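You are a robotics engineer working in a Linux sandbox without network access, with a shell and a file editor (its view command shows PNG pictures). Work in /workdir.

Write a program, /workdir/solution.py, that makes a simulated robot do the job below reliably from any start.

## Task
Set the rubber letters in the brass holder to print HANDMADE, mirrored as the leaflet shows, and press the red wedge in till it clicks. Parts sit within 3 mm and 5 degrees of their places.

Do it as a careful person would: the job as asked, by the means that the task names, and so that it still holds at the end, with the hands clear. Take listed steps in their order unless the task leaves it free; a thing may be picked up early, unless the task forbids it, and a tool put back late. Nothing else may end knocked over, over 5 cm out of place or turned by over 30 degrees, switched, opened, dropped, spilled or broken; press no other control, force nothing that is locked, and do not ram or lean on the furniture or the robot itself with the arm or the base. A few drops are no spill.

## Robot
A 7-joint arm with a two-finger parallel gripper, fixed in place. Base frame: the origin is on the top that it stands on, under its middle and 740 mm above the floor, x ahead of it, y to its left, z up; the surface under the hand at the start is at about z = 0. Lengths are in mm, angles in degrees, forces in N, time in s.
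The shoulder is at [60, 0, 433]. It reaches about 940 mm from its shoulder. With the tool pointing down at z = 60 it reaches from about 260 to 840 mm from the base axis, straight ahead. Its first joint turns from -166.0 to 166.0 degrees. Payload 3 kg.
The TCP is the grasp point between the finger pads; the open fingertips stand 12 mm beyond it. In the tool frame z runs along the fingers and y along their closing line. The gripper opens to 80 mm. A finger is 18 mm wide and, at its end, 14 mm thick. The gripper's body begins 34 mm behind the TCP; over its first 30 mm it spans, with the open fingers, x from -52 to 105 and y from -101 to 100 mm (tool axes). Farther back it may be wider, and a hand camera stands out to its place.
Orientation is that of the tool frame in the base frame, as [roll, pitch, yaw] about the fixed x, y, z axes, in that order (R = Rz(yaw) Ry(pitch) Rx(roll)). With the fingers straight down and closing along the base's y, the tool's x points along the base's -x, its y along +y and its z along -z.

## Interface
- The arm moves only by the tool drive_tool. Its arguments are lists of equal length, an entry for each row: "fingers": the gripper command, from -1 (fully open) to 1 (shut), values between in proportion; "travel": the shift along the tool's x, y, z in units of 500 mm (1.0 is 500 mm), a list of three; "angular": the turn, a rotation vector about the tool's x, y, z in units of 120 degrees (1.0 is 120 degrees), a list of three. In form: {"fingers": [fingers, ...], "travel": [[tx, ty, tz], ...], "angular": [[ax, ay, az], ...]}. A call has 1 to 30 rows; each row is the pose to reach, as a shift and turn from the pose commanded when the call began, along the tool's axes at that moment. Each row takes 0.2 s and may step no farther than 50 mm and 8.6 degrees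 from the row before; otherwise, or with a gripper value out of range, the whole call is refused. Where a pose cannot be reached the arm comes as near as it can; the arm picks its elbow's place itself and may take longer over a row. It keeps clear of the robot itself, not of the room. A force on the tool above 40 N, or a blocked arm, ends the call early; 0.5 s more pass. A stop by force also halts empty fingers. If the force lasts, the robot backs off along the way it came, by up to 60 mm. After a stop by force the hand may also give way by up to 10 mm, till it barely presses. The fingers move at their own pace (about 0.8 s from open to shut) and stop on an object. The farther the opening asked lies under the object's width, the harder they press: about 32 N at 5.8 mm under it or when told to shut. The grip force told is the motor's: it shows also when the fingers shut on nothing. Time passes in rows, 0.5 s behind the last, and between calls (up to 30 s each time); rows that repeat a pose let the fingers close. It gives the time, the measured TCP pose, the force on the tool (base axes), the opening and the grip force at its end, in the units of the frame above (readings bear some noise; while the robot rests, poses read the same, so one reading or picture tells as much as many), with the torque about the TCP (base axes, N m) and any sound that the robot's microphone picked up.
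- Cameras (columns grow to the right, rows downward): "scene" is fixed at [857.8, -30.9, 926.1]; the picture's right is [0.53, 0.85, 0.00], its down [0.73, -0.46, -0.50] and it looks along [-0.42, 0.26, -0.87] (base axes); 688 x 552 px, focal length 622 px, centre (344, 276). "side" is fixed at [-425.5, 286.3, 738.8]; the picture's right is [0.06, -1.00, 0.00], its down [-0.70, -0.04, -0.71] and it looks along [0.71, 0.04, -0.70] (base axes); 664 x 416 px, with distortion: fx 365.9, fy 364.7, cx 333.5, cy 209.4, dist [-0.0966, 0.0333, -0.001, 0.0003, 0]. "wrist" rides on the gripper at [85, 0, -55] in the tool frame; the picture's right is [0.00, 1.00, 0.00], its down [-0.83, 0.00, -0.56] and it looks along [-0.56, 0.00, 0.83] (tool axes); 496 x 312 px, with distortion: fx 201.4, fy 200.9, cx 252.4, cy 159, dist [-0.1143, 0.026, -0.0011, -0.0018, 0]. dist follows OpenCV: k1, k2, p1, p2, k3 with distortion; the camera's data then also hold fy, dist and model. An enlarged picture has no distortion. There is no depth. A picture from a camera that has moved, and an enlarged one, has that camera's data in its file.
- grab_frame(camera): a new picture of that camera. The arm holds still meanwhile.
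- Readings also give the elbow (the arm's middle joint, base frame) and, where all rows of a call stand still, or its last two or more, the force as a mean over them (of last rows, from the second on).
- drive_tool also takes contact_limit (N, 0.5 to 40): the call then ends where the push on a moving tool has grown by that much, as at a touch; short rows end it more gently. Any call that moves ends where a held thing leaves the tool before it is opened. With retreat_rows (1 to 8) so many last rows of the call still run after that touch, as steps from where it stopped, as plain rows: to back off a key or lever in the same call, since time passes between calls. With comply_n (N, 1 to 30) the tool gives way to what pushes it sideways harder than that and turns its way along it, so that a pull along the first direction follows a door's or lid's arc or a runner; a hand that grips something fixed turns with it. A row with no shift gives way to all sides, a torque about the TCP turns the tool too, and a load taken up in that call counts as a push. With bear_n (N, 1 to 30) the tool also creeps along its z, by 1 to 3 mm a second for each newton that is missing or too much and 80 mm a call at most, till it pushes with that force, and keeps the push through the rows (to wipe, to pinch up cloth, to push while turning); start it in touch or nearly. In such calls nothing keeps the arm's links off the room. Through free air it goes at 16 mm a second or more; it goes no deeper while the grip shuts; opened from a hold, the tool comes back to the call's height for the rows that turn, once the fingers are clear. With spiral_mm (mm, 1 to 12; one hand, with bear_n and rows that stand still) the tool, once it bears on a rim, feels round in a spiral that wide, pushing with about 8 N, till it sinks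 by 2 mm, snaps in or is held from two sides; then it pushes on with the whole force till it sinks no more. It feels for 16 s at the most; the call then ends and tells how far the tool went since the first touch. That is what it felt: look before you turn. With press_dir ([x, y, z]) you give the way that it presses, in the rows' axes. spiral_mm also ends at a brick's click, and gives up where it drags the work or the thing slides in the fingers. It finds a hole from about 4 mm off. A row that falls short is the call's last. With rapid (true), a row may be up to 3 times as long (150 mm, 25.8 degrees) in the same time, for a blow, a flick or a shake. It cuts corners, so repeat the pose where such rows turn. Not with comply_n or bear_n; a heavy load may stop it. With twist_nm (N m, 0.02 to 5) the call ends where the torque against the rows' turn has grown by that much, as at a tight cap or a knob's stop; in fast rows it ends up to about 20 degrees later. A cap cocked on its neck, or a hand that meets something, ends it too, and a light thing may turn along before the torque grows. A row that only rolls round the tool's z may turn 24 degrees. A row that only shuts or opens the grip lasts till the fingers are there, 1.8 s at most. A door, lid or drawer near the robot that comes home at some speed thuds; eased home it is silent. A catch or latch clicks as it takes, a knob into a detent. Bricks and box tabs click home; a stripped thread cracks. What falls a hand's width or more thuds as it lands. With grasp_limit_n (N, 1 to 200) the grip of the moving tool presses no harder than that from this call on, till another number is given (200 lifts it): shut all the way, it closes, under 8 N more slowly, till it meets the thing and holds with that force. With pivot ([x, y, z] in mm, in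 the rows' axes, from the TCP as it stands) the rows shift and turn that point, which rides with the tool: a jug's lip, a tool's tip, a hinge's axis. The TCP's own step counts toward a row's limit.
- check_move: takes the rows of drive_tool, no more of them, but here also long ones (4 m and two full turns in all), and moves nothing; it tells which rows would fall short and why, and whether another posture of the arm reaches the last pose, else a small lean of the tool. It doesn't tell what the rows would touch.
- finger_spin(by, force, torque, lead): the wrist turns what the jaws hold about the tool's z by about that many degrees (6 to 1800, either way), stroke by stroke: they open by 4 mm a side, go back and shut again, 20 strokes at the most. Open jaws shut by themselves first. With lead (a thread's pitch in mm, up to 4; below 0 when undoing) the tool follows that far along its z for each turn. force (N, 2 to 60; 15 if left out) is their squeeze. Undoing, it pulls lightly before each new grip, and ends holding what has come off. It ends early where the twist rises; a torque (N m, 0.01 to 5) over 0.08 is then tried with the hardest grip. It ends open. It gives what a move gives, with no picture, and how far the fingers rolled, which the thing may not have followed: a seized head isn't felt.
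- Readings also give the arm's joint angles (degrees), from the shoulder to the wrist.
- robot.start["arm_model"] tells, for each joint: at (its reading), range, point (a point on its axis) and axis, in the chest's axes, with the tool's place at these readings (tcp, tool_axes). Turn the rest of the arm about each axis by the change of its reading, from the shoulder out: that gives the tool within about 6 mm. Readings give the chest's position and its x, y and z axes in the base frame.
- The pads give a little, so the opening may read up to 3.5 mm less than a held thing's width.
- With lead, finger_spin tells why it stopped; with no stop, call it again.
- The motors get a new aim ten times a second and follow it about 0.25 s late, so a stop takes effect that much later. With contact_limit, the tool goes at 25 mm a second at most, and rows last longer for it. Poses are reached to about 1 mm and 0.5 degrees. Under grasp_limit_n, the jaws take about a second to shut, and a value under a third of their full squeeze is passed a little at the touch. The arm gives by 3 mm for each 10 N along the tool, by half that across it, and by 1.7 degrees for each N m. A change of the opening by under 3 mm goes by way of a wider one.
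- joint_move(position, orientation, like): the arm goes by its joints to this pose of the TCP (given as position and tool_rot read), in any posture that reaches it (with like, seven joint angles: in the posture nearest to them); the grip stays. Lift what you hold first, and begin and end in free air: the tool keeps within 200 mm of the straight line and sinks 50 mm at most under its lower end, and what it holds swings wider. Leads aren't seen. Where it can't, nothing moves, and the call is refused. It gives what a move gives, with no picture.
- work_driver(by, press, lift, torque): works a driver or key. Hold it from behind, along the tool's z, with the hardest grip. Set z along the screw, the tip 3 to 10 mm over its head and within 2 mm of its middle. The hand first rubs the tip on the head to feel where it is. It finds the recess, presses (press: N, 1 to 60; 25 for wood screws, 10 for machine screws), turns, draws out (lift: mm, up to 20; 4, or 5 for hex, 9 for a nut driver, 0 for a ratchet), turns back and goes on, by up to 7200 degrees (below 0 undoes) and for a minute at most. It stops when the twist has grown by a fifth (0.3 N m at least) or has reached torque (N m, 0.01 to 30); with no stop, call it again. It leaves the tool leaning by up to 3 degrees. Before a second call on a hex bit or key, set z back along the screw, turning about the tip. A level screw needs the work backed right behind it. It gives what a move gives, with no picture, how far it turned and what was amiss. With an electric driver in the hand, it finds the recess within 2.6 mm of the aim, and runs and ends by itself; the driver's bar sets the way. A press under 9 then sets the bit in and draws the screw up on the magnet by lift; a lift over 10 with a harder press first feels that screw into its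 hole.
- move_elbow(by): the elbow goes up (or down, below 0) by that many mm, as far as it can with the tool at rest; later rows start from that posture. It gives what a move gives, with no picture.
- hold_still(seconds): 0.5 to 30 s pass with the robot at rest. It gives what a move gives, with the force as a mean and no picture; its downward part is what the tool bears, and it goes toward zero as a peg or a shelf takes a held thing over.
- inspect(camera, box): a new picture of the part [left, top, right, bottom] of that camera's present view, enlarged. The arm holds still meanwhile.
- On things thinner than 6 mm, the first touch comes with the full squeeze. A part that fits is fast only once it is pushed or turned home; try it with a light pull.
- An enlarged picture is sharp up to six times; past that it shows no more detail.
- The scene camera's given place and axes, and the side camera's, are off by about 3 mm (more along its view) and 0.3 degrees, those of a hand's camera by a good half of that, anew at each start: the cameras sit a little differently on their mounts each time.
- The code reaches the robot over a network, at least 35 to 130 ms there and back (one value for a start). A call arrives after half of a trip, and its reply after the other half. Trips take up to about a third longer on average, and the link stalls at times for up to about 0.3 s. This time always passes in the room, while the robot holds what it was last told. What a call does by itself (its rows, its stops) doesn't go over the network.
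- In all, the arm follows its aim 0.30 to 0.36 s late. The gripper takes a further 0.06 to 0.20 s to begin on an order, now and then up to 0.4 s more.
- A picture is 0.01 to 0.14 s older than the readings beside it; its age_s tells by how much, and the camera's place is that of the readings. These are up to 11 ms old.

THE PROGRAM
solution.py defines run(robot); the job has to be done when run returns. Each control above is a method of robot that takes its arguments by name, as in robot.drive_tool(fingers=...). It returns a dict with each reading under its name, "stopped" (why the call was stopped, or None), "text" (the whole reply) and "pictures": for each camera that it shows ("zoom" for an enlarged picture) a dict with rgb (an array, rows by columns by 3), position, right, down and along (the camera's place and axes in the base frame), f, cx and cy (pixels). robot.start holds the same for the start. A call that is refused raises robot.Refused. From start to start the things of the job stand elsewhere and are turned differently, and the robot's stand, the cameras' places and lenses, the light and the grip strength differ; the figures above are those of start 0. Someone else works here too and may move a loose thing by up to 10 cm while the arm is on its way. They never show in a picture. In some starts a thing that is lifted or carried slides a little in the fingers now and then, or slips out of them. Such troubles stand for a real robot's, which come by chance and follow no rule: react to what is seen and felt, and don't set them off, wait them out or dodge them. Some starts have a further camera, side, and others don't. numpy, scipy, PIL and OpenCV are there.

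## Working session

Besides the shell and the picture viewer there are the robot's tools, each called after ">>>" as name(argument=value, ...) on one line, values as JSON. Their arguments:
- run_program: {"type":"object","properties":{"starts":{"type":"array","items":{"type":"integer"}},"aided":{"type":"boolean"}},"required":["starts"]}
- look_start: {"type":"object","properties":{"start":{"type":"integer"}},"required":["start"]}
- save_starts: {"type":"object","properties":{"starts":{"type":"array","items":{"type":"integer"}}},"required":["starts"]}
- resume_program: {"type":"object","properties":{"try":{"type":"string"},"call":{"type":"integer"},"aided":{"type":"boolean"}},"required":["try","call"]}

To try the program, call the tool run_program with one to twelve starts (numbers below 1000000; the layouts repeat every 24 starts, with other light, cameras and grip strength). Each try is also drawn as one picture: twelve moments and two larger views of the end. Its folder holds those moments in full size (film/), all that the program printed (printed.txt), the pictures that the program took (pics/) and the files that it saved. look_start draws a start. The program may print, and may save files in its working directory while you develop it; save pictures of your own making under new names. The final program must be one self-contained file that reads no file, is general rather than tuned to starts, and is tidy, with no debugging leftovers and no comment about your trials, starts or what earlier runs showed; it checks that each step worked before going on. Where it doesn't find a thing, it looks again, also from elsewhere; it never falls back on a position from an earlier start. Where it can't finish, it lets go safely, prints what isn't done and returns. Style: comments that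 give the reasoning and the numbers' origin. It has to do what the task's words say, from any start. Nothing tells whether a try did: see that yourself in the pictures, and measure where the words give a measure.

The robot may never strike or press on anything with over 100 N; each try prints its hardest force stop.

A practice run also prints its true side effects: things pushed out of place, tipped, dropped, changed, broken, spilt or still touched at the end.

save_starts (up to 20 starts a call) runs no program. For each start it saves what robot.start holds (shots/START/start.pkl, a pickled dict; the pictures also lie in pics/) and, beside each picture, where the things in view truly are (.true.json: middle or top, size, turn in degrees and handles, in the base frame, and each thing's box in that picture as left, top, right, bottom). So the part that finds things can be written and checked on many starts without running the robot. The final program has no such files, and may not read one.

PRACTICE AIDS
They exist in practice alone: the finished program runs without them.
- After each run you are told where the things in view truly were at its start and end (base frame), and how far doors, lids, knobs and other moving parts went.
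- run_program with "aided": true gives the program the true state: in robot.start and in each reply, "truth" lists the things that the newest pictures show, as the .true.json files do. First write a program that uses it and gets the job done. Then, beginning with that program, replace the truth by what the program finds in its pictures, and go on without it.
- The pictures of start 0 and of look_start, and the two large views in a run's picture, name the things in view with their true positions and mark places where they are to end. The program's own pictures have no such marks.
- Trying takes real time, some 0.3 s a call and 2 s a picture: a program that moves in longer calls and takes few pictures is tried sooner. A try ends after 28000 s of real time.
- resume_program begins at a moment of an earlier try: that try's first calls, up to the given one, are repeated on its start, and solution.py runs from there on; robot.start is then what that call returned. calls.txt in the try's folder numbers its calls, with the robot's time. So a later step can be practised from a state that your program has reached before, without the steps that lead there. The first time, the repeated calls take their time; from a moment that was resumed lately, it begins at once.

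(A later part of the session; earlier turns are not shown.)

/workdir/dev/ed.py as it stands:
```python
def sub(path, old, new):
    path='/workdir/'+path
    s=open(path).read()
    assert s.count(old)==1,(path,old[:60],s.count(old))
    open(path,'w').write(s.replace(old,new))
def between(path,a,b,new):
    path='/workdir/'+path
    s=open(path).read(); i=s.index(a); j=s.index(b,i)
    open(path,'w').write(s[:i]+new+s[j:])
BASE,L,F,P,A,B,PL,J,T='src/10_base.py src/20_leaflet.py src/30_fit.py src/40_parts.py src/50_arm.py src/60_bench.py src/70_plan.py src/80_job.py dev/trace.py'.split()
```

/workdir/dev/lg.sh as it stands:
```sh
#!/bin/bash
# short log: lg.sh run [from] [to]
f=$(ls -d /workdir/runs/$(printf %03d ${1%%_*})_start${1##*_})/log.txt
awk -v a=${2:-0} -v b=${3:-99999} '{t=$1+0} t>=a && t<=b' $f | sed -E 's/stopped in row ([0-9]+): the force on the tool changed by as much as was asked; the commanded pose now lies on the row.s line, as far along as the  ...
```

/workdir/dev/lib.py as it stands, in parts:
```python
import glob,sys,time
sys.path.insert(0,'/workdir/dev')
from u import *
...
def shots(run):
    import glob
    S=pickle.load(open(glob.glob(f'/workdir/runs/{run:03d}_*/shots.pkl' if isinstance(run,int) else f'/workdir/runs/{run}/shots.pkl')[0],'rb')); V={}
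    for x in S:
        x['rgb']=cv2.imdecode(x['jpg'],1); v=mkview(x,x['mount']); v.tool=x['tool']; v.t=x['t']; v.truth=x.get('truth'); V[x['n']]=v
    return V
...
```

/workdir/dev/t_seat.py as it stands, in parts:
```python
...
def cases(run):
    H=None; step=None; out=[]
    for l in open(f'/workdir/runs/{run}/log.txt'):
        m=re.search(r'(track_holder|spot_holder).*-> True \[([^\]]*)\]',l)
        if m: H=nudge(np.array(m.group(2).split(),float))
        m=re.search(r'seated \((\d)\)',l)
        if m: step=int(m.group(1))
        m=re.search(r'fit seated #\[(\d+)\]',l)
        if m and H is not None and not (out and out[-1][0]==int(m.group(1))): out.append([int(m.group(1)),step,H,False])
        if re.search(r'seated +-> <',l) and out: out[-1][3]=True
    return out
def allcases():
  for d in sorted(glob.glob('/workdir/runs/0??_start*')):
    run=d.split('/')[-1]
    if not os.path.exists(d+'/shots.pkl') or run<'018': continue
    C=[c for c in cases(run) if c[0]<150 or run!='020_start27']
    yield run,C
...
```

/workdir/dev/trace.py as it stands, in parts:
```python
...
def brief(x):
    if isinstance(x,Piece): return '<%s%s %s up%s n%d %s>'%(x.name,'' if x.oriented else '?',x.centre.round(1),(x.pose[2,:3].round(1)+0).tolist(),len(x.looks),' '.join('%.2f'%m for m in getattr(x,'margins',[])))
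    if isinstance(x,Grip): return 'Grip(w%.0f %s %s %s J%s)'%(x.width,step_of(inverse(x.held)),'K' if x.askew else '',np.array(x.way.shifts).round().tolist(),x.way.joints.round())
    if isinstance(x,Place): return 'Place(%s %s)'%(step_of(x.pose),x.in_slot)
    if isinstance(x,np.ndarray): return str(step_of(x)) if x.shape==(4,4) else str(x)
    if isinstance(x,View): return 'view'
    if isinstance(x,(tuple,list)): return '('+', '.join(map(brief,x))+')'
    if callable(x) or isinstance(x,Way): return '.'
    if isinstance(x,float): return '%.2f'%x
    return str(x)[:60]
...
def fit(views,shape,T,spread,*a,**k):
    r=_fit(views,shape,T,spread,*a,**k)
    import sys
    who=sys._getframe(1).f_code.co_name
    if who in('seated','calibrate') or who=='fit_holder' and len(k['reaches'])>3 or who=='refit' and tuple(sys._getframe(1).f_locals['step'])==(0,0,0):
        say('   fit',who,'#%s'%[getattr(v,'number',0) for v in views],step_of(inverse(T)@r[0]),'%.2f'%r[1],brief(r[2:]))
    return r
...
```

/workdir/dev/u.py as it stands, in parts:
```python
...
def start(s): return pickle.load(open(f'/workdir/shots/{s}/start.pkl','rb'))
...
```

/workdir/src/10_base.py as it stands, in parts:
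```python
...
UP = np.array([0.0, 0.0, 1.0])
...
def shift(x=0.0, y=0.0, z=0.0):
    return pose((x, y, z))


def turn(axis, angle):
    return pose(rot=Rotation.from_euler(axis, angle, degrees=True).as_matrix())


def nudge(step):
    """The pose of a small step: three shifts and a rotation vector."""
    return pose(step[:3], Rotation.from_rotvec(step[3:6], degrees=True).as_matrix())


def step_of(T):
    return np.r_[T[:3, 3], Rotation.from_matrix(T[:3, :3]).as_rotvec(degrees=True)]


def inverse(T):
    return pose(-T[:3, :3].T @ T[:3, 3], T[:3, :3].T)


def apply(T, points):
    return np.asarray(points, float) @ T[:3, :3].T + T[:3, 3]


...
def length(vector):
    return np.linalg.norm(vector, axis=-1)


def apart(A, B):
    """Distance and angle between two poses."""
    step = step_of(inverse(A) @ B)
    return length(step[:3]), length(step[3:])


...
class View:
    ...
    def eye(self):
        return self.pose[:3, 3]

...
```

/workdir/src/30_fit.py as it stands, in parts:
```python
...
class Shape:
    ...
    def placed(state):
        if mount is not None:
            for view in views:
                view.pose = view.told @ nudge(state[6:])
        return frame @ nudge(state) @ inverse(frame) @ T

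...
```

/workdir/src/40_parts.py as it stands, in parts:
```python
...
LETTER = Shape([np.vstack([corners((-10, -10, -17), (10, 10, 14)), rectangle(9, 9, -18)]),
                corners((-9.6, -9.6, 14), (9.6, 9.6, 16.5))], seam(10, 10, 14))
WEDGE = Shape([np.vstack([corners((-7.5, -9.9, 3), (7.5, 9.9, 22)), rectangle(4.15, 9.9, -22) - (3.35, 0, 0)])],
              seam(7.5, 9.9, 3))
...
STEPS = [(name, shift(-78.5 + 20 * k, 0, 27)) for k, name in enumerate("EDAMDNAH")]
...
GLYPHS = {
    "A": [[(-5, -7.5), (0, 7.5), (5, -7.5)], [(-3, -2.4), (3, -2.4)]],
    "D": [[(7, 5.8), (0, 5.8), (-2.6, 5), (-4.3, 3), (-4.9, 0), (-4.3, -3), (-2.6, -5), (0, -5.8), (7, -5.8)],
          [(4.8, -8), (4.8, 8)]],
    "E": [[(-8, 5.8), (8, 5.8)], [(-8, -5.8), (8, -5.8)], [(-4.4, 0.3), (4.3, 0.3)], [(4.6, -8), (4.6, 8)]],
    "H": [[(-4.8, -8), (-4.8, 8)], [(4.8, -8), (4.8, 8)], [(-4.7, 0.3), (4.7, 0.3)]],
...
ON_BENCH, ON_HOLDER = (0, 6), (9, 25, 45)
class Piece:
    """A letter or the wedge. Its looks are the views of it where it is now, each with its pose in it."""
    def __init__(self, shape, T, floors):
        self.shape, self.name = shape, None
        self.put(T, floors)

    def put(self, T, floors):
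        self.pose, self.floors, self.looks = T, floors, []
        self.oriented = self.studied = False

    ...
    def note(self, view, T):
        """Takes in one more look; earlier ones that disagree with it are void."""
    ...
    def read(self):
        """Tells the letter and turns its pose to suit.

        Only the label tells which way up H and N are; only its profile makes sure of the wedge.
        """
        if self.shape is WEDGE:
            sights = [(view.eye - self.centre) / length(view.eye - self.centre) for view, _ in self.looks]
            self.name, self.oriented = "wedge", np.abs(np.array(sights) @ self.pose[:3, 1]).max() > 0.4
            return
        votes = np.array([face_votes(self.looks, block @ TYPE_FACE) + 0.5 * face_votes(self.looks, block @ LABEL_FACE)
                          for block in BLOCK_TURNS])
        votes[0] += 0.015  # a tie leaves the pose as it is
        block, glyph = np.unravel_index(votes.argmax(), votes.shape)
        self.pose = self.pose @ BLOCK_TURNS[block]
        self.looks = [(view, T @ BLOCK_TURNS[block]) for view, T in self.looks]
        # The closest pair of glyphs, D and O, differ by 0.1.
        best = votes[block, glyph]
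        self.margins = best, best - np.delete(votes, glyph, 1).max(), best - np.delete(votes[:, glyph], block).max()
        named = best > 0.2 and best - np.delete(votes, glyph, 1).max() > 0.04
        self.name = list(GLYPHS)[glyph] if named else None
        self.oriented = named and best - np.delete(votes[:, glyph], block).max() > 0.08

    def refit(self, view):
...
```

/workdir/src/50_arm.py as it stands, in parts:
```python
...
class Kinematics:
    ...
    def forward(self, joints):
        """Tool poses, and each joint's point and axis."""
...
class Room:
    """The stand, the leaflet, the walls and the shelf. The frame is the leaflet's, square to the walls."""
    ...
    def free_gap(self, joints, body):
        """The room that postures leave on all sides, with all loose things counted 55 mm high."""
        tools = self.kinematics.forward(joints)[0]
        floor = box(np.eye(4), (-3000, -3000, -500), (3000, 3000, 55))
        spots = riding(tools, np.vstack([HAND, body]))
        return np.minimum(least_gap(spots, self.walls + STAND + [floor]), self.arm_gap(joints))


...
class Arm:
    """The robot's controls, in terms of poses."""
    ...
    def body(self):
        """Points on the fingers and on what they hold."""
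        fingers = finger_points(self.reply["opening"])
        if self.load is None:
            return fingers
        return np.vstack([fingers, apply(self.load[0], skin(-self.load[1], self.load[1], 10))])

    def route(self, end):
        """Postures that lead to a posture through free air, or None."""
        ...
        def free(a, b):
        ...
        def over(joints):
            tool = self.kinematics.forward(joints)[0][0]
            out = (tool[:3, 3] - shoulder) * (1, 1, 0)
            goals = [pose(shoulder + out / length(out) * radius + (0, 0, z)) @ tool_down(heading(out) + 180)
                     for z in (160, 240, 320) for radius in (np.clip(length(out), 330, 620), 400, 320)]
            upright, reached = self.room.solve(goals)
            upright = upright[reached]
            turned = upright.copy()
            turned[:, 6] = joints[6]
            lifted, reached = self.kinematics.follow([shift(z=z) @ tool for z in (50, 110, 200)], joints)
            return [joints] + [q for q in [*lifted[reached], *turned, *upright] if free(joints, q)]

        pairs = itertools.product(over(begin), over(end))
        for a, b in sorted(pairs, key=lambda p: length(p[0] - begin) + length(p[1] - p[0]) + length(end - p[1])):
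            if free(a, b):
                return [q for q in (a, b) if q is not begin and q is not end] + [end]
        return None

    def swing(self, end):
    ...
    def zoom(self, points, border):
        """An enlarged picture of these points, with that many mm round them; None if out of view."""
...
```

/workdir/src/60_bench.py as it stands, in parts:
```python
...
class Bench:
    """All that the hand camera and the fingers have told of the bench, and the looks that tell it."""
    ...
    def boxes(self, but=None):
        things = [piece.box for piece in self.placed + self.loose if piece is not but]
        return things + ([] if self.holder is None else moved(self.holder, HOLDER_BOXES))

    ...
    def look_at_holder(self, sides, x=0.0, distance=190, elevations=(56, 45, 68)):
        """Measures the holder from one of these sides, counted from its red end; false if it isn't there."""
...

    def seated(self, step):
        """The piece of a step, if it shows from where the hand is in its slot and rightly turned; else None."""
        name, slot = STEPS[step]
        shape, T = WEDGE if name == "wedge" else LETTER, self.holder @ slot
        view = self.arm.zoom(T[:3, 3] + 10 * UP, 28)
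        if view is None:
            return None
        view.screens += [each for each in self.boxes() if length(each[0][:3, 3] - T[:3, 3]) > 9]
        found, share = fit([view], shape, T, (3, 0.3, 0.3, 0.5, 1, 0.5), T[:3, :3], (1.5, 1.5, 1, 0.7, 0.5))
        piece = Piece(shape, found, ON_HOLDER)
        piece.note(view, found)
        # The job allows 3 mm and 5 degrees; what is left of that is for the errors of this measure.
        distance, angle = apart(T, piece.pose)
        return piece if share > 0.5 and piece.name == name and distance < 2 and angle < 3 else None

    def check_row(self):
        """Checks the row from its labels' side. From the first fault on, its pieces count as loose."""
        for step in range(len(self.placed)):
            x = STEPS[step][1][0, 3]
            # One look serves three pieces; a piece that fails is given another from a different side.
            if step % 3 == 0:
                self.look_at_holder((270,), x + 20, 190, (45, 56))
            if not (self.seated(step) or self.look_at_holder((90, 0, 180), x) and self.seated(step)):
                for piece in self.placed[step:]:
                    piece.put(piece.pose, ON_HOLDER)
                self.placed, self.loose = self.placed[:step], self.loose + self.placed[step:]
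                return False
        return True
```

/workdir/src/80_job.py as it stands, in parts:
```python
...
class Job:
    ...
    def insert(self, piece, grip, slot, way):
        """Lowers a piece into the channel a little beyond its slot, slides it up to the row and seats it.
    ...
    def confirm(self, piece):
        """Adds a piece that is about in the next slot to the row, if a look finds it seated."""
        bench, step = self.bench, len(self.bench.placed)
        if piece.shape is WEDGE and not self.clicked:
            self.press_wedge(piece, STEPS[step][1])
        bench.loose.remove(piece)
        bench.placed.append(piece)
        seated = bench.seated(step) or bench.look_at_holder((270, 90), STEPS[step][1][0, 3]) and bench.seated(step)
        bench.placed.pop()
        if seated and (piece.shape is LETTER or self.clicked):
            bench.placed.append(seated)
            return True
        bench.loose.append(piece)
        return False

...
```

```bash
cd /workdir/dev; cat > /tmp/e1.py <<'EOF'
import sys; sys.path.insert(0,'/workdir/dev')
from ed import *
s=open(B).read()
i=s.index('    def seated(self, step):')
s=s[:i]+'''    def seated(self, step):
        """The piece of a step, if it shows from where the hand is in its slot and rightly turned; else None."""
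        name, slot = STEPS[step]
        shape, T = WEDGE if name == "wedge" else LETTER, self.holder @ slot
        view = self.arm.zoom(T[:3, 3] + 10 * UP, 28)
        if view is None:
            return None
        view.screens += [each for each in self.boxes() if length((each[0] - T)[:2, 3]) > 9]

        def fitted(x):
            found, share = fit([view], shape, T @ shift(x), (3, 0.3, 0.3, 0.5, 1, 0.5), T[:3, :3],
                               (1.5, 1.5, 1, 0.7, 0.5))
            piece = Piece(shape, found, ON_HOLDER)
            piece.note(view, found)
            return piece, share

        # A glyph's strokes run 3 mm inside the block's edges and may pass for them. So the fit begins
        # from several places along the channel, and the one counts where the glyph reads best.
        piece, share = max(map(fitted, (0, 1.5, -1.5, 3)), key=lambda found: found[0].vote + found[1])
        # The job allows 3 mm and 5 degrees. The wedge pushes the row together, so it ends far nearer.
        distance, angle = apart(T, piece.pose)
        return piece if share > 0.5 and piece.name == name and distance < 3 and angle < 3 else None

    def find_seated(self, step):
        """Looks for the seated piece of a step from where the hand is, then from two other sides."""
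        for sides in ((245, 295), (90, 0, 180)):
            piece = self.seated(step)
            if piece:
                return piece
            self.look_at_holder(sides, STEPS[step][1][0, 3])
        return self.seated(step)

    def check_row(self):
        """Checks the row from its labels' side. From the first fault on, its pieces count as loose."""
        for step in range(len(self.placed)):
            if step % 3 == 0:  # one look serves three pieces
                self.look_at_holder((270,), STEPS[step][1][0, 3] + 20, 190, (45, 56))
            if not self.find_seated(step):
                for piece in self.placed[step:]:
                    piece.put(piece.pose, ON_HOLDER)
                self.placed, self.loose = self.placed[:step], self.loose + self.placed[step:]
                return False
        return True
'''
open(B,'w').write(s)
sub(P,'''        self.shape, self.name = shape, None
''','''        self.shape, self.name, self.vote = shape, None, 0.0
''')
sub(P,'''        best = votes[block, glyph]
        self.margins = best, best - np.delete(votes, glyph, 1).max(), best - np.delete(votes[:, glyph], block).max()
        named = best > 0.2 and best - np.delete(votes, glyph, 1).max() > 0.04
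        self.name = list(GLYPHS)[glyph] if named else None
        self.oriented = named and best - np.delete(votes[:, glyph], block).max() > 0.08
''','''        self.vote = votes[block, glyph]
        named = self.vote > 0.2 and self.vote - np.delete(votes, glyph, 1).max() > 0.04
        self.name = list(GLYPHS)[glyph] if named else None
        self.oriented = named and self.vote - np.delete(votes[:, glyph], block).max() > 0.08
''')
sub(T,"' '.join('%.2f'%m for m in getattr(x,'margins',[]))","'%.2f'%getattr(x,'vote',0)")
sub(J,'''        seated = bench.seated(step) or bench.look_at_holder((270, 90), STEPS[step][1][0, 3]) and bench.seated(step)
''','''        seated = bench.find_seated(step)
''')
EOF
python /tmp/e1.py; cat > t_seat2.py <<'EOF'
from t_seat import *
import copy,collections
class A_: pass
def check(v,H,step,steps=None):
    b=Bench.__new__(Bench); b.arm=A_(); w=copy.copy(v); w.screens=list(v.screens); b.arm.zoom=lambda *a:w; b.holder=H; b.boxes=lambda:[]
    return b.seated(step)
part=int(sys.argv[1]); N=collections.Counter(); X=[]
for i,(run,C) in enumerate(allcases()):
    if i%2!=part: continue
    V=shots(run)
    for n,step,H,was in C:
        v=V[n]; r=check(v,H,step); N[was,r is not None]+=1
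        if r is None: print(run,n,STEPS[step][0],'was',was,flush=True)
        else: X.append((step,step_of(inverse(H@STEPS[step][1])@r.pose)[0],r.vote))
        name,slot=STEPS[step]; eye=apply(inverse(H@slot),v.eye)
        if name in 'HN' and abs(eye[1])>abs(eye[0]):
            STEPS[step]=(name,slot@turn('z',180)); N['flipped accepted',check(v,H,step) is not None]+=1; STEPS[step]=(name,slot)
print(N); X=np.array(X)
for k in range(9): print(k,np.percentile(X[X[:,0]==k,1],[0,10,50,90,100]),np.percentile(X[X[:,0]==k,2],[0,10,50]))
EOF
time (OMP_NUM_THREADS=1 python t_seat2.py 0 > /tmp/s0.txt & OMP_NUM_THREADS=1 python t_seat2.py 1 > /tmp/s1.txt; wait); cat /tmp/s0.txt /tmp/s1.txt
```

```text
Traceback (most recent call last):
  File "/tmp/e1.py", line 3, in <module>
    s=open(B).read()
      ~~~~^^^
FileNotFoundError: [Errno 2] No such file or directory: 'src/60_bench.py'
Traceback (most recent call last):
  File "/workdir/dev/t_seat2.py", line 14, in <module>
    else: X.append((step,step_of(inverse(H@STEPS[step][1])@r.pose)[0],r.vote))
                                                                      ^^^^^^
AttributeError: 'Piece' object has no attribute 'vote'. Did you mean: 'note'?
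Traceback (most recent call last):
  File "/workdir/dev/t_seat2.py", line 14, in <module>
    else: X.append((step,step_of(inverse(H@STEPS[step][1])@r.pose)[0],r.vote))
                                                                      ^^^^^^
AttributeError: 'Piece' object has no attribute 'vote'. Did you mean: 'note'?

real	0m2.772s
user	0m4.151s
sys	0m0.735s
```

```bash
cd /workdir/dev; for s in 16 17 24; do echo == $s; grep -E "square_to_wall|TRAVEL FAILED|REFUSED" ../runs/020_start$s/log.txt | sed -E 's/ +/ /g' | cut -c1-190 | uniq -c -f 1 | head -24; done; grep -c "TRAVEL FAILED" ../runs/0{18,20}*/log.txt | sed 's/..\/runs\///; s/\/log.txt//' | tr '\n' ' '
```

```text
== 16
      1  19.8 square_to_wall -> [ 426.6 -402.1 0. 0. 0. -89.7] 
      1  590.5 TRAVEL FAILED [ -79.7 17.7 -0. 156.9 -0. 5.4 -130.1] [ -88.3 42.7 55.9 163.4 -105.8 34.7 -152.9]
      1  590.5 TRAVEL FAILED [ -85.8 12.4 4.4 150.3 25.6 33.6 -155.3] [ -88.3 42.7 55.9 163.4 -105.8 34.7 -152.9]
      1  590.5 TRAVEL FAILED [ -83.2 9.6 -0. 155.2 -0. 15.2 -133.6] [ -88.3 42.7 55.9 163.4 -105.8 34.7 -152.9]
      1  590.5 TRAVEL FAILED [ -88.6 20.2 6.2 149.3 18.3 19.1 -150.9] [ -88.3 42.7 55.9 163.4 -105.8 34.7 -152.9]
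      1  590.5 TRAVEL FAILED [ -78.6 18.1 -0. 155.9 -0. 6. -154.1] [ -88.3 42.7 55.9 163.4 -105.8 34.7 -152.9]
      1  590.5 TRAVEL FAILED [ -80.3 17.1 -0. 158.3 -0. 4.6 -105.8] [ -88.3 42.7 55.9 163.4 -105.8 34.7 -152.9]
      1  590.5 TRAVEL FAILED [ -82. 13.7 2.1 147.5 12.6 37.8 -166.6] [ -88.3 42.7 55.9 163.4 -105.8 34.7 -152.9]
      1  590.5 TRAVEL FAILED [ -88.2 11. 7.2 153.8 41.5 27.4 -145.6] [ -88.3 42.7 55.9 163.4 -105.8 34.7 -152.9]
      1  590.5 TRAVEL FAILED [ -81.4 16.8 6. 159.5 -24.2 4.2 -191.9] [ -88.3 42.7 55.9 163.4 -105.8 34.7 -152.9]
      1  590.5 TRAVEL FAILED [ -69.6 10.9 1.3 152.4 -16.9 35.6 -193.4] [ -88.3 42.7 55.9 163.4 -105.8 34.7 -152.9]
      1  590.5 TRAVEL FAILED [-73.1 14.1 -0. 166.4 -0. -0.5 -33.6] [ -88.3 42.7 55.9 163.4 -105.8 34.7 -152.9]
      1  590.5 TRAVEL FAILED [ -71. 19. 2.2 151. -17.6 20.5 -192.3] [ -88.3 42.7 55.9 163.4 -105.8 34.7 -152.9]
== 17
      1  26.1 square_to_wall -> [298.5 423. 0. 0. 0. 0. ] 
      1  81.2 TRAVEL FAILED [123.6 -20.7 44.5 160.7 22.8 37.2 107.6] [ 9.5 -17.8 2.6 166. 14.1 48.9 20.9]
      1  81.2 TRAVEL FAILED [149.2 -6.6 15.6 153.7 -4.2 51.1 -12.4] [ 9.5 -17.8 2.6 166. 14.1 48.9 20.9]
      1  81.2 TRAVEL FAILED [132. -39.2 30.9 159.4 23.3 56.9 -36.1] [ 9.5 -17.8 2.6 166. 14.1 48.9 20.9]
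      1  81.2 TRAVEL FAILED [133.1 -26.9 30.7 153. 7.1 68.7 -24.7] [ 9.5 -17.8 2.6 166. 14.1 48.9 20.9]
      1  179.8 REFUSED call {'position': [-3.788569727426335, 256.5409100232808, 128.6417691461778], 'orientation': [-179.99999999999986, -9.000000000000012, -100.00000000000006], 'like': [41.009249
     17  579.3 TRAVEL FAILED [106.5 54.9 -47.9 154.8 13.1 -5.6 92.7] [ 66.6 27.5 -21.4 151.5 -12.2 -3.9 66.5]
== 24
      1  22.3 square_to_wall -> [333.7 473.2 0. 0. 0. -0.2] 
      1  625.5 TRAVEL FAILED [ 57.3 73.4 59.8 103.9 -71.7 107.1 8.3] [ 88.9 30. 7.4 138.1 6.7 19.1 34.6]
      1  630.6 TRAVEL FAILED [ 57.3 73.4 59.8 103.9 -71.7 107.1 8.3] [ 88.9 30. 7.3 138.1 6.7 19.1 34.6]
      1  636.5 TRAVEL FAILED [ 54.2 71.2 60.4 108. -72.1 101.7 8.4] [ 88.9 30. 7.4 138.1 6.7 19.1 34.6]
      1  642.1 TRAVEL FAILED [ 57.3 73.4 59.8 103.9 -71.7 107.1 8.3] [ 88.9 30. 7.4 138.1 6.7 19.1 34.6]
      1  647.6 TRAVEL FAILED [ 54.2 70.9 60.5 108.1 -71.8 101.7 8.3] [ 88.9 30. 7.4 138.1 6.7 19.1 34.6]
      1  653.3 TRAVEL FAILED [ 57.3 73.4 59.8 103.9 -71.7 107.1 8.3] [ 88.9 30. 7.3 138.1 6.7 19.1 34.6]
      1  659.7 TRAVEL FAILED [ 54.2 70.9 60.5 108.1 -71.8 101.7 8.3] [ 88.9 30. 7.4 138.1 6.7 19.1 34.6]
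      1  665.7 TRAVEL FAILED [ 57.3 73.4 59.8 103.9 -71.7 107.1 8.3] [ 88.9 30. 7.3 138.1 6.7 19.1 34.6]
      1  671.7 TRAVEL FAILED [ 54.2 70.9 60.5 108.1 -71.8 101.7 8.3] [ 88.9 30. 7.4 138.1 6.7 19.1 34.6]
      1  851.6 TRAVEL FAILED [ 31.9 14.3 -11.7 166.9 -72.4 -3. -9.5] [ 37.9 23.8 -6.1 147.9 -38.3 7.3 -48.4]
018_start1:0 018_start10:0 018_start11:0 018_start12:0 018_start13:0 018_start15:2 018_start23:4 018_start3:6 018_start4:0 018_start5:0 018_start8:3 018_start9:0 020_start16:12 020_start17:21 020_start20:0 020_start21:0 020_start22:0 020_start24:10 020_start26:0 020_start27:2 020_start30:0 020_start36:0 020_start39:0 020_start42:0 
```

```bash
cd /workdir; cat dev/ed.py; grep -c "find_seated" src/60_bench.py src/80_job.py; grep -c "margins" src/40_parts.py; python /tmp/e1.py && grep -c "find_seated" src/60_bench.py src/80_job.py; cd dev; time (OMP_NUM_THREADS=1 python t_seat2.py 0 > /tmp/s0.txt 2>&1 & OMP_NUM_THREADS=1 python t_seat2.py 1 > /tmp/s1.txt 2>&1; wait); cat /tmp/s0.txt /tmp/s1.txt
```

```text
def sub(path, old, new):
    path='/workdir/'+path
    s=open(path).read()
    assert s.count(old)==1,(path,old[:60],s.count(old))
    open(path,'w').write(s.replace(old,new))
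def between(path,a,b,new):
    path='/workdir/'+path
    s=open(path).read(); i=s.index(a); j=s.index(b,i)
    open(path,'w').write(s[:i]+new+s[j:])
BASE,L,F,P,A,B,PL,J,T='src/10_base.py src/20_leaflet.py src/30_fit.py src/40_parts.py src/50_arm.py src/60_bench.py src/70_plan.py src/80_job.py dev/trace.py'.split()
src/60_bench.py:0
src/80_job.py:0
1
src/60_bench.py:2
src/80_job.py:1
018_start23 54 E was True
020_start30 45 E was False
020_start30 47 E was False
Counter({(True, True): 311, ('flipped accepted', False): 50, (False, True): 5, (False, False): 2, (True, False): 1})
0 [-0.3  -0.1   0.2   0.95  1.81] [0.52 0.54 0.61]
1 [-0.23 -0.11  0.18  0.69  1.58] [0.54 0.56 0.76]
2 [-0.08  0.01  0.37  1.27  2.23] [0.55 0.58 0.78]
3 [-0.59 -0.13  0.33  0.98  1.24] [0.5  0.54 0.7 ]
4 [-0.28 -0.08  0.39  1.01  2.39] [0.54 0.56 0.76]
5 [-0.31  0.07  0.35  1.03  1.83] [0.55 0.57 0.79]
6 [-0.73  0.14  0.48  1.16  1.42] [0.47 0.58 0.78]
7 [-0.2   0.16  0.46  0.98  1.1 ] [0.43 0.54 0.78]
8 [0.13 0.46 1.1  1.38 1.8 ] [0. 0. 0.]
018_start15 69 M was False
018_start15 88 N was False
020_start21 148 M was False
Counter({(True, True): 295, ('flipped accepted', False): 56, (False, True): 27, (False, False): 3})
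0 [-0.45 -0.12  0.23  1.39  2.12] [0.5  0.54 0.61]
1 [-1.37 -0.16  0.24  0.84  1.47] [0.53 0.57 0.76]
2 [-0.18  0.    0.38  1.07  1.65] [0.44 0.58 0.78]
3 [-0.62 -0.28  0.47  2.06  2.9 ] [0.46 0.51 0.69]
4 [-0.61 -0.12  0.38  1.48  2.13] [0.45 0.56 0.76]
5 [-0.23 -0.07  0.65  1.05  1.33] [0.53 0.56 0.79]
6 [-0.34 -0.08  0.44  0.82  1.64] [0.48 0.57 0.78]
7 [-0.46  0.26  0.99  1.82  2.69] [0.54 0.55 0.78]
8 [-0.39  0.    0.63  1.44  1.84] [0. 0. 0.]
real	3m41.112s
user	6m50.333s
sys	0m5.232s
```

```bash
cd /workdir/dev; cat > t_route.py <<'EOF'
from lib import *
import re,os
class R:
    class Refused(Exception): pass
def nums(s): return np.array(s.split(),float)
def cases():
  for d in sorted(glob.glob('/workdir/runs/0??_start*')):
    run=d.split('/')[-1]
    if run<'018' or not os.path.exists(d+'/log.txt'): continue
    txt=open(d+'/log.txt').read(); s=int(run.split('start')[1])
    F=sorted(set(re.findall(r'TRAVEL FAILED \[([^\]]*)\] \[([^\]]*)\]',txt)))
    if not F: continue
    L=nudge(nums(re.findall(r'locate_leaflet.*-> \(\[([^\]]*)\]',txt)[-1])); W=nudge(nums(re.findall(r'square_to_wall.*-> \[([^\]]*)\]',txt)[-1]))
    r=R(); r.start=start(s%24); a=Arm(r); a.room=Room(a.kinematics,L,W); a.reply=dict(a.reply)
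    for e,b in F:
        a.reply['joint angles']=nums(b); a.reply['opening']=32; yield run,a,nums(e)
if __name__=='__main__':
  for run,a,end in cases():
    t0=time.time(); w=a.route(end); ends=a.kinematics.forward([a.joints,end])[0][:,:3,3]
    print(run,ends.round().tolist(),a.room.free_gap(np.array([a.joints,end]),a.body()).round(),None if w is None else (len(w),round(np.abs(np.diff([a.joints]+w,axis=0)).max(1).sum())),round(np.abs(end-a.joints).max()),'%.1fs'%(time.time()-t0))
EOF
OMP_NUM_THREADS=1 python t_route.py
```

```text
018_start15 [[322.0, 309.0, 111.0], [409.0, 203.0, 128.0]] [42. 60.] (1, 74) 74 0.0s
018_start15 [[533.0, 218.0, 146.0], [398.0, 195.0, 160.0]] [60. 60.] (1, 77) 77 0.0s
018_start23 [[59.0, 284.0, 109.0], [411.0, 88.0, 128.0]] [39. 60.] (3, 138) 81 1.4s
018_start23 [[59.0, 284.0, 109.0], [400.0, 80.0, 160.0]] [39. 60.] (3, 145) 78 1.3s
018_start23 [[-42.0, 364.0, 240.0], [-39.0, 248.0, 105.0]] [19. 16.] None 133 1.3s
018_start23 [[-42.0, 364.0, 240.0], [-40.0, 251.0, 101.0]] [19. 13.] None 116 1.3s
018_start3 [[103.0, 485.0, 105.0], [318.0, 50.0, 128.0]] [16. 60.] (3, 209) 205 1.0s
018_start3 [[103.0, 485.0, 105.0], [317.0, 63.0, 160.0]] [16. 60.] None 99 1.5s
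018_start3 [[103.0, 485.0, 105.0], [317.0, 37.0, 156.0]] [16. 60.] None 104 1.2s
018_start3 [[103.0, 485.0, 105.0], [314.0, 64.0, 160.0]] [16. 46.] None 108 1.6s
018_start3 [[103.0, 485.0, 105.0], [303.0, 41.0, 156.0]] [16. 18.] None 124 1.4s
018_start3 [[103.0, 485.0, 105.0], [317.0, 71.0, 130.0]] [16. 32.] None 72 1.3s
018_start8 [[545.0, 98.0, 254.0], [-210.0, 388.0, 210.0]] [60. 31.] None 71 1.1s
018_start8 [[545.0, 98.0, 254.0], [-258.0, 389.0, 211.0]] [60. 23.] None 78 1.2s
018_start8 [[-270.0, -33.0, 272.0], [-173.0, 529.0, 254.0]] [30. 12.] None 238 1.0s
020_start16 [[322.0, -1.0, 103.0], [177.0, -329.0, 160.0]] [27. 60.] (2, 117) 89 0.8s
020_start16 [[322.0, -1.0, 103.0], [202.0, -349.0, 122.0]] [27. 53.] (2, 116) 88 0.9s
020_start16 [[322.0, -1.0, 103.0], [137.0, -379.0, 127.0]] [27. 60.] (2, 115) 106 1.1s
020_start16 [[322.0, -1.0, 103.0], [128.0, -375.0, 127.0]] [27. 60.] (2, 116) 106 0.9s
020_start16 [[322.0, -1.0, 103.0], [123.0, -367.0, 128.0]] [27. 60.] (2, 124) 106 0.8s
020_start16 [[322.0, -1.0, 103.0], [187.0, -337.0, 127.0]] [27. 60.] (2, 114) 82 0.9s
020_start16 [[322.0, -1.0, 103.0], [140.0, -366.0, 160.0]] [27. 60.] (2, 140) 118 1.1s
020_start16 [[322.0, -1.0, 103.0], [108.0, -399.0, 175.0]] [27. 60.] (2, 120) 106 0.8s
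020_start16 [[322.0, -1.0, 103.0], [137.0, -364.0, 160.0]] [27. 60.] (2, 139) 131 0.7s
020_start16 [[322.0, -1.0, 103.0], [135.0, -361.0, 160.0]] [27. 60.] (2, 147) 147 0.7s
020_start16 [[322.0, -1.0, 103.0], [116.0, -390.0, 121.0]] [27. 53.] (2, 125) 124 0.7s
020_start16 [[322.0, -1.0, 103.0], [154.0, -310.0, 128.0]] [27. 60.] (2, 196) 119 0.7s
020_start17 [[370.0, 287.0, 107.0], [410.0, 182.0, 99.0]] [38. 14.] None 40 0.7s
020_start17 [[329.0, 79.0, 254.0], [-289.0, 103.0, 280.0]] [60. 18.] None 114 0.9s
020_start17 [[329.0, 79.0, 254.0], [-265.0, 103.0, 376.0]] [60. 18.] None 122 0.8s
020_start17 [[329.0, 79.0, 254.0], [-241.0, 103.0, 350.0]] [60. 12.] None 124 1.1s
020_start17 [[329.0, 79.0, 254.0], [-266.0, 103.0, 254.0]] [60. 13.] None 140 1.0s
020_start24 [[402.0, 245.0, 113.0], [275.0, 165.0, 128.0]] [44. 15.] (1, 39) 39 0.0s
020_start24 [[-2.0, 448.0, 93.0], [-15.0, 454.0, 95.0]] [24. 25.] None 83 0.7s
020_start24 [[-2.0, 448.0, 93.0], [-15.0, 454.0, 93.0]] [24. 23.] None 83 0.8s
020_start24 [[-1.0, 448.0, 93.0], [-15.0, 455.0, 91.0]] [24. 21.] None 88 0.9s
020_start24 [[-2.0, 448.0, 93.0], [-15.0, 455.0, 91.0]] [24. 21.] None 88 0.8s
020_start27 [[101.0, 481.0, 104.0], [319.0, 63.0, 160.0]] [18. 60.] (3, 230) 103 0.7s
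020_start27 [[101.0, 481.0, 104.0], [319.0, 37.0, 156.0]] [18. 60.] (3, 158) 108 1.1s
```

```bash
cd /workdir/dev; W=200 SKIP="ARM|fit |examine" ./lg.sh 20_16 560 640 | uniq -f 3 | head -40; echo; W=200 SKIP="ARM|fit |examine|STOP|look " ./lg.sh 20_24 560 720 | head -60
```

```text
 562.2 insert -> True 
 562.2 advance ()
 562.2 confirm (<A? [ 196.3 -292.2 27.8] up[0.0, 0.0, 1.0] n0 0.58 0.52 0.58>)
 562.2 seated (6)
 562.2 seated -> <A [ 196.9 -291.4 27.1] up[0.0, 0.0, 1.0] n1 0.59 0.50 0.59> 
 562.2 confirm -> True 
 562.2 advance ()
 562.2 study (<H [321.7 0.5 24.2] up[0.0, 0.0, 1.0] n2 0.82 0.30 0.34>)
 562.2 grip -> Grip(w20 [ 2. 0. 13. 0. 180. 0.] J[ -88. 43. 56. 163. -104. 35. -154.]) 
 562.2 take (<H [321.7 0.5 24.2] up[0.0, 0.0, 1.0] n2 0.82 0.30 0.34>, Grip(w20 [ 2. 0. 13. 0. 180. 0.] J[ -88. 43. 56. 163. -104. 35. -154.]))
 573.1 look -> view loose TSHORw doubts ()
 574.3 see -> True #89 <H [321.5 0.8 24.2] up[0.0, 0.0, 1.0] n3 0.82 0.27 0.34> truth ter h err [-0.5 -0.2 0.2]
 577.9 see -> True #90 <H [321.5 0.9 24.1] up[0.0, 0.0, 1.0] n4 0.81 0.26 0.34> truth ter h err [-0.5 -0.1 0.1]
 590.5 take -> Grip(w20 [ 1.1 0 13.4 0 -179.7 0 ] J[ -88. 43. 56. 163. -104. 35. -154.]) 
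 590.5 bring (<H [321.5 0.9 24.1] up[0.0, 0.0, 1.0] n4 0.81 0.26 0.34>, Grip(w20 [ 1.1 0 13.4 0 -179.7 0 ] J[ -88. 43. 56. 163. -104. 35. -154.]), [61.5 0. 27. 0. 0. 0. ])
 590.5 place -> Place([ 209.6 -276.2 27. 0 0. 50.5] True) 
 590.5 find_holder (-1)
 590.5 TRAVEL FAILED [ -79.7 17.7 0 156.9 0 5.4 -130.1] [ -88.3 42.7 55.9 163.4 -105.8 34.7 -152.9]
 590.5 TRAVEL FAILED [ -85.8 12.4 4.4 150.3 25.6 33.6 -155.3] [ -88.3 42.7 55.9 163.4 -105.8 34.7 -152.9]
 590.5 TRAVEL FAILED [ -83.2 9.6 0 155.2 0 15.2 -133.6] [ -88.3 42.7 55.9 163.4 -105.8 34.7 -152.9]
 590.5 TRAVEL FAILED [ -88.6 20.2 6.2 149.3 18.3 19.1 -150.9] [ -88.3 42.7 55.9 163.4 -105.8 34.7 -152.9]
 590.5 TRAVEL FAILED [ -78.6 18.1 0 155.9 0 6. -154.1] [ -88.3 42.7 55.9 163.4 -105.8 34.7 -152.9]
 590.5 TRAVEL FAILED [ -80.3 17.1 0 158.3 0 4.6 -105.8] [ -88.3 42.7 55.9 163.4 -105.8 34.7 -152.9]
 590.5 TRAVEL FAILED [ -82. 13.7 2.1 147.5 12.6 37.8 -166.6] [ -88.3 42.7 55.9 163.4 -105.8 34.7 -152.9]
 590.5 TRAVEL FAILED [ -88.2 11. 7.2 153.8 41.5 27.4 -145.6] [ -88.3 42.7 55.9 163.4 -105.8 34.7 -152.9]
 590.5 TRAVEL FAILED [ -81.4 16.8 6. 159.5 -24.2 4.2 -191.9] [ -88.3 42.7 55.9 163.4 -105.8 34.7 -152.9]
 590.5 TRAVEL FAILED [ -69.6 10.9 1.3 152.4 -16.9 35.6 -193.4] [ -88.3 42.7 55.9 163.4 -105.8 34.7 -152.9]
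 590.5 TRAVEL FAILED [-73.1 14.1 0 166.4 0 -0.5 -33.6] [ -88.3 42.7 55.9 163.4 -105.8 34.7 -152.9]
 590.5 TRAVEL FAILED [ -71. 19. 2.2 151. -17.6 20.5 -192.3] [ -88.3 42.7 55.9 163.4 -105.8 34.7 -152.9]
 612.1 track_holder -> True [ 170.7 -323.9 0. 0 0. 50.3] err [-0.3 0.1] 0.3
 612.1 place -> Place([ 210. -276.6 27. 0 0. 50.3] True) 
 617.1 look -> view loose TSORw doubts ()
 617.1 see_hold (<H [321.5 0.9 24.1] up[0.0, 0.0, 1.0] n4 0.81 0.26 0.34>, Grip(w20 [ 1.1 0 13.4 0 -179.7 0 ] J[ -88. 43. 56. 163. -104. 35. -154.]))
 617.1 see_hold -> Grip(w20 [ 1.6 -0.2 17. 0. -179.7 0. ] J[ -88. 43. 56. 163. -104. 35. -154.]) 
 617.1 insert (<H [321.5 0.9 24.1] up[0.0, 0.0, 1.0] n4 0.81 0.26 0.34>, Grip(w20 [ 1.6 -0.2 17. 0. -179.7 0. ] J[ -88. 43. 56. 163. -104. 35. -154.]), [61.5 0. 27. 0. 0. 0. ], (([0 0. 28.], [0 0. 63.
 634.2 STOP touch r11 [211.1, -275.8, 44.1] [0.6, 0.9, 0.8] 19.3 []

 569.4 insert -> True 
 569.4 advance ()
 569.4 confirm (<M? [257.8 247.6 27.7] up[0.0, 0.0, 1.0] n0 0.51 0.23 0.30>)
 569.4 seated (3)
 569.4 seated -> <M [257.7 247.3 27.1] up[0.0, 0.0, 1.0] n1 0.54 0.21 0.31> 
 569.4 confirm -> True 
 569.4 advance ()
 569.4 study (<D [-103.4 318. 10.3] up[1.0, 0.0, 0.0] n2 0.56 0.09 0.25>)
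 569.4 grip -> Grip(w36 [ 9. 2. 0. 73.7 -61.9 -61.9] J[ 96. 25. 15. 151. -40. 17. 17.]) 
 569.4 take (<D [-103.4 318. 10.3] up[1.0, 0.0, 0.0] n2 0.56 0.09 0.25>, Grip(w36 [ 9. 2. 0. 73.7 -61.9 -61.9] J[ 96. 25. 15. 151. -40. 17. 17.]))
 578.7 see -> True #90 <T [ 20.1 351. 24.1] up[0.0, 0.0, 1.0] n2 0.80 0.66 0.69> truth ter t err [0.1 0. 0.1]
 581.3 see -> True #91 <D [-103.3 318.1 10.2] up[1.0, 0.0, 0.0] n3 0.66 0.13 0.35> truth ter d err [-1.3 0.1 0.2]
 585.5 see -> True #92 <D [-103.2 318.3 10.1] up[1.0, 0.0, 0.0] n4 0.66 0.13 0.36> truth ter d err [-1.2 0.3 0.1]
 599.2 take -> Grip(w36 [ 10. 1.9 0 73.7 -61.9 -61.9] J[ 96. 25. 15. 151. -40. 17. 17.]) 
 599.2 bring (<D [-103.2 318.3 10.1] up[1.0, 0.0, 0.0] n4 0.66 0.13 0.36>, Grip(w36 [ 10. 1.9 0 73.7 -61.9 -61.9] J[ 96. 25. 15. 151. -40. 17. 17.]), [ 1.5 0. 27. 0. 0. 0. ])
 599.2 place -> Place([ -2.4 446.3 10. -28.2 -86.8 -28.2] False) 
 604.2 see_hold (<D [-103.2 318.3 10.1] up[1.0, 0.0, 0.0] n4 0.66 0.13 0.36>, Grip(w36 [ 10. 1.9 0 73.7 -61.9 -61.9] J[ 96. 25. 15. 151. -40. 17. 17.]))
 604.2 see_hold -> Grip(w36 [ 9.7 2.3 -0.7 73.3 -62.7 -62.7] J[ 96. 25. 15. 151. -40. 17. 17.]) 
 604.2 set_down (<D [-103.2 318.3 10.1] up[1.0, 0.0, 0.0] n4 0.66 0.13 0.36>, Grip(w36 [ 9.7 2.3 -0.7 73.3 -62.7 -62.7] J[ 96. 25. 15. 151. -40. 17. 17.]), Place([ -2.4 446.3 10. -28.2 -86.8 -28.2] Fa
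 619.5 see -> True #95 <D [ -2.7 445.6 10.1] up[1.0, 0.0, 0.0] n1 0.25 0.08 0.25> truth ter d err [-0.7 -0.4 0.1]
 619.5 advance ()
 619.5 study (<D [ -2.7 445.6 10.1] up[1.0, 0.0, 0.0] n1 0.25 0.08 0.25>)
 619.5 grip -> Grip(w20 [ 9. 0. 15. 169.1 0 -61.6] J[ 57. 73. 60. 104. -72. 107. 8.]) 
 619.5 take (<D [ -2.7 445.6 10.1] up[1.0, 0.0, 0.0] n1 0.25 0.08 0.25>, Grip(w20 [ 9. 0. 15. 169.1 0 -61.6] J[ 57. 73. 60. 104. -72. 107. 8.]))
 625.5 TRAVEL FAILED [ 57.3 73.4 59.8 103.9 -71.7 107.1 8.3] [ 88.9 30. 7.4 138.1 6.7 19.1 34.6]
 625.5 advance ()
 625.5 study (<D [ -2.7 445.6 10.1] up[1.0, 0.0, 0.0] n1 0.25 0.08 0.25>)
 625.5 grip -> Grip(w20 [ 9. 0. 15. 169.1 0 -61.6] J[ 57. 73. 60. 104. -72. 107. 8.]) 
 625.5 take (<D [ -2.7 445.6 10.1] up[1.0, 0.0, 0.0] n1 0.25 0.08 0.25>, Grip(w20 [ 9. 0. 15. 169.1 0 -61.6] J[ 57. 73. 60. 104. -72. 107. 8.]))
 630.6 TRAVEL FAILED [ 57.3 73.4 59.8 103.9 -71.7 107.1 8.3] [ 88.9 30. 7.3 138.1 6.7 19.1 34.6]
 630.6 advance ()
 630.6 study (<D [ -2.7 445.6 10.1] up[1.0, 0.0, 0.0] n1 0.25 0.08 0.25>)
 630.6 grip -> Grip(w20 [ 11. 0. 15. 166.3 0 -68.9] J[ 54. 71. 60. 108. -72. 102. 8.]) 
 630.6 take (<D [ -2.7 445.6 10.1] up[1.0, 0.0, 0.0] n1 0.25 0.08 0.25>, Grip(w20 [ 11. 0. 15. 166.3 0 -68.9] J[ 54. 71. 60. 108. -72. 102. 8.]))
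 636.5 TRAVEL FAILED [ 54.2 71.2 60.4 108. -72.1 101.7 8.4] [ 88.9 30. 7.4 138.1 6.7 19.1 34.6]
 636.5 advance ()
 636.5 study (<D [ -2.7 445.6 10.1] up[1.0, 0.0, 0.0] n1 0.25 0.08 0.25>)
 636.5 grip -> Grip(w20 [ 9. 0. 15. 169.1 0 -61.6] J[ 57. 73. 60. 104. -72. 107. 8.]) 
 636.5 take (<D [ -2.7 445.6 10.1] up[1.0, 0.0, 0.0] n1 0.25 0.08 0.25>, Grip(w20 [ 9. 0. 15. 169.1 0 -61.6] J[ 57. 73. 60. 104. -72. 107. 8.]))
 642.1 TRAVEL FAILED [ 57.3 73.4 59.8 103.9 -71.7 107.1 8.3] [ 88.9 30. 7.4 138.1 6.7 19.1 34.6]
 642.1 advance ()
 642.1 study (<D [ -2.7 445.6 10.1] up[1.0, 0.0, 0.0] n1 0.25 0.08 0.25>)
 642.1 grip -> Grip(w20 [ 13. 0. 15. 166.3 0 -68.9] J[ 54. 71. 60. 108. -72. 102. 8.]) 
 642.1 take (<D [ -2.7 445.6 10.1] up[1.0, 0.0, 0.0] n1 0.25 0.08 0.25>, Grip(w20 [ 13. 0. 15. 166.3 0 -68.9] J[ 54. 71. 60. 108. -72. 102. 8.]))
 647.6 TRAVEL FAILED [ 54.2 70.9 60.5 108.1 -71.8 101.7 8.3] [ 88.9 30. 7.4 138.1 6.7 19.1 34.6]
 647.6 advance ()
 647.6 study (<D [ -2.7 445.6 10.1] up[1.0, 0.0, 0.0] n1 0.25 0.08 0.25>)
 647.6 grip -> Grip(w20 [ 9. 0. 15. 169.1 0 -61.6] J[ 57. 73. 60. 104. -72. 107. 8.]) 
 647.6 take (<D [ -2.7 445.6 10.1] up[1.0, 0.0, 0.0] n1 0.25 0.08 0.25>, Grip(w20 [ 9. 0. 15. 169.1 0 -61.6] J[ 57. 73. 60. 104. -72. 107. 8.]))
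 653.3 TRAVEL FAILED [ 57.3 73.4 59.8 103.9 -71.7 107.1 8.3] [ 88.9 30. 7.3 138.1 6.7 19.1 34.6]
 653.3 advance ()
 653.3 study (<D [ -2.7 445.6 10.1] up[1.0, 0.0, 0.0] n1 0.25 0.08 0.25>)
 653.3 grip -> Grip(w20 [ 13. 0. 15. 166.3 0 -68.9] J[ 54. 71. 60. 108. -72. 102. 8.]) 
 653.3 take (<D [ -2.7 445.6 10.1] up[1.0, 0.0, 0.0] n1 0.25 0.08 0.25>, Grip(w20 [ 13. 0. 15. 166.3 0 -68.9] J[ 54. 71. 60. 108. -72. 102. 8.]))
 659.7 TRAVEL FAILED [ 54.2 70.9 60.5 108.1 -71.8 101.7 8.3] [ 88.9 30. 7.4 138.1 6.7 19.1 34.6]
 659.7 advance ()
 659.7 study (<D [ -2.7 445.6 10.1] up[1.0, 0.0, 0.0] n1 0.25 0.08 0.25>)
 659.7 grip -> Grip(w20 [ 9. 0. 15. 169.1 0 -61.6] J[ 57. 73. 60. 104. -72. 107. 8.]) 
 659.7 take (<D [ -2.7 445.6 10.1] up[1.0, 0.0, 0.0] n1 0.25 0.08 0.25>, Grip(w20 [ 9. 0. 15. 169.1 0 -61.6] J[ 57. 73. 60. 104. -72. 107. 8.]))
 665.7 TRAVEL FAILED [ 57.3 73.4 59.8 103.9 -71.7 107.1 8.3] [ 88.9 30. 7.3 138.1 6.7 19.1 34.6]
```

```bash
cd /workdir; cat > /tmp/e2.py <<'EOF'
import sys; sys.path.insert(0,'/workdir/dev')
from ed import *
sub(A,'''        pairs = itertools.product(over(begin), over(end))
        for a, b in sorted(pairs, key=lambda p: length(p[0] - begin) + length(p[1] - p[0]) + length(end - p[1])):
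            if free(a, b):
                return [q for q in (a, b) if q is not begin and q is not end] + [end]
        return None
''','''        ways = [[[joints]] + [[joints, q] for q in over(joints)] for joints in (begin, end)]
        whole = (out + back[::-1] for out, back in itertools.product(*ways))
        for out, back in sorted(itertools.product(*ways), key=lambda pair: span(pair[0] + pair[1][::-1])):
            if free(out[-1], back[-1]):
                return out[1:] + back[::-1]
        # Failing that, the ways from both ends grow by chance steps till two of them meet.
        chance = np.random.default_rng(0)
        for side in (0, 1) * 300:
            way = ways[side][chance.integers(len(ways[side]))]
            step = chance.normal(0, 12, 7) + chance.uniform(0, 0.3) * ((end, begin)[side] - way[-1])
            way = way + [np.clip(way[-1] + step, self.kinematics.low, self.kinematics.high)]
            if abs(way[-1][2]) < 70 and free(*way[-2:]):
                ways[side].append(way)
                other = min(ways[1 - side], key=lambda other: length(other[-1] - way[-1]))
                if free(way[-1], other[-1]):
                    out, back = (other, way) if side else (way, other)
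                    return shortened(out + back[::-1])
        return None
'''.replace('''        whole = (out + back[::-1] for out, back in itertools.product(*ways))
''',''))
sub(A,'''            return [joints] + [q for q in [*lifted[reached], *turned, *upright] if free(joints, q)]
''','''            return [q for q in [*lifted[reached], *turned, *upright] if free(joints, q)]

        def span(way):
            return length(np.diff(way, axis=0)).sum()

        def shortened(way):
            """The postures after the first, without those that can be cut off."""
            reach = next(k for k in range(len(way) - 1, 0, -1) if k == 1 or free(way[0], way[k]))
            return [way[reach]] + (shortened(way[reach:]) if reach < len(way) - 1 else [])
''')
EOF
python /tmp/e2.py; cd dev; OMP_NUM_THREADS=1 python t_route.py | grep -v start16
```

```text
018_start15 [[322.0, 309.0, 111.0], [409.0, 203.0, 128.0]] [42. 60.] (1, 74) 74 0.0s
018_start15 [[533.0, 218.0, 146.0], [398.0, 195.0, 160.0]] [60. 60.] (1, 77) 77 0.0s
018_start23 [[59.0, 284.0, 109.0], [411.0, 88.0, 128.0]] [39. 60.] (3, 138) 81 1.0s
018_start23 [[59.0, 284.0, 109.0], [400.0, 80.0, 160.0]] [39. 60.] (3, 145) 78 1.3s
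018_start23 [[-42.0, 364.0, 240.0], [-39.0, 248.0, 105.0]] [19. 16.] (2, 145) 133 0.9s
018_start23 [[-42.0, 364.0, 240.0], [-40.0, 251.0, 101.0]] [19. 13.] (4, 171) 116 1.4s
018_start3 [[103.0, 485.0, 105.0], [318.0, 50.0, 128.0]] [16. 60.] (3, 209) 205 1.0s
018_start3 [[103.0, 485.0, 105.0], [317.0, 63.0, 160.0]] [16. 60.] (2, 99) 99 1.6s
018_start3 [[103.0, 485.0, 105.0], [317.0, 37.0, 156.0]] [16. 60.] (2, 108) 104 1.1s
018_start3 [[103.0, 485.0, 105.0], [314.0, 64.0, 160.0]] [16. 46.] (2, 116) 108 1.0s
018_start3 [[103.0, 485.0, 105.0], [303.0, 41.0, 156.0]] [16. 18.] (2, 130) 124 0.9s
018_start3 [[103.0, 485.0, 105.0], [317.0, 71.0, 130.0]] [16. 32.] (3, 145) 72 1.0s
018_start8 [[545.0, 98.0, 254.0], [-210.0, 388.0, 210.0]] [60. 31.] (2, 94) 71 1.1s
018_start8 [[545.0, 98.0, 254.0], [-258.0, 389.0, 211.0]] [60. 23.] (3, 140) 78 1.2s
018_start8 [[-270.0, -33.0, 272.0], [-173.0, 529.0, 254.0]] [30. 12.] (4, 241) 238 2.0s
020_start17 [[370.0, 287.0, 107.0], [410.0, 182.0, 99.0]] [38. 14.] (3, 69) 40 1.9s
020_start17 [[329.0, 79.0, 254.0], [-289.0, 103.0, 280.0]] [60. 18.] None 114 6.5s
020_start17 [[329.0, 79.0, 254.0], [-265.0, 103.0, 376.0]] [60. 18.] None 122 6.4s
020_start17 [[329.0, 79.0, 254.0], [-241.0, 103.0, 350.0]] [60. 12.] None 124 6.2s
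020_start17 [[329.0, 79.0, 254.0], [-266.0, 103.0, 254.0]] [60. 13.] None 140 8.0s
020_start24 [[402.0, 245.0, 113.0], [275.0, 165.0, 128.0]] [44. 15.] (1, 39) 39 0.0s
020_start24 [[-2.0, 448.0, 93.0], [-15.0, 454.0, 95.0]] [24. 25.] (3, 140) 83 2.2s
020_start24 [[-2.0, 448.0, 93.0], [-15.0, 454.0, 93.0]] [24. 23.] (3, 140) 83 1.9s
020_start24 [[-1.0, 448.0, 93.0], [-15.0, 455.0, 91.0]] [24. 21.] (4, 174) 88 1.0s
020_start24 [[-2.0, 448.0, 93.0], [-15.0, 455.0, 91.0]] [24. 21.] (4, 174) 88 1.1s
020_start27 [[101.0, 481.0, 104.0], [319.0, 63.0, 160.0]] [18. 60.] (3, 230) 103 1.1s
020_start27 [[101.0, 481.0, 104.0], [319.0, 37.0, 156.0]] [18. 60.] (3, 158) 108 1.0s
```

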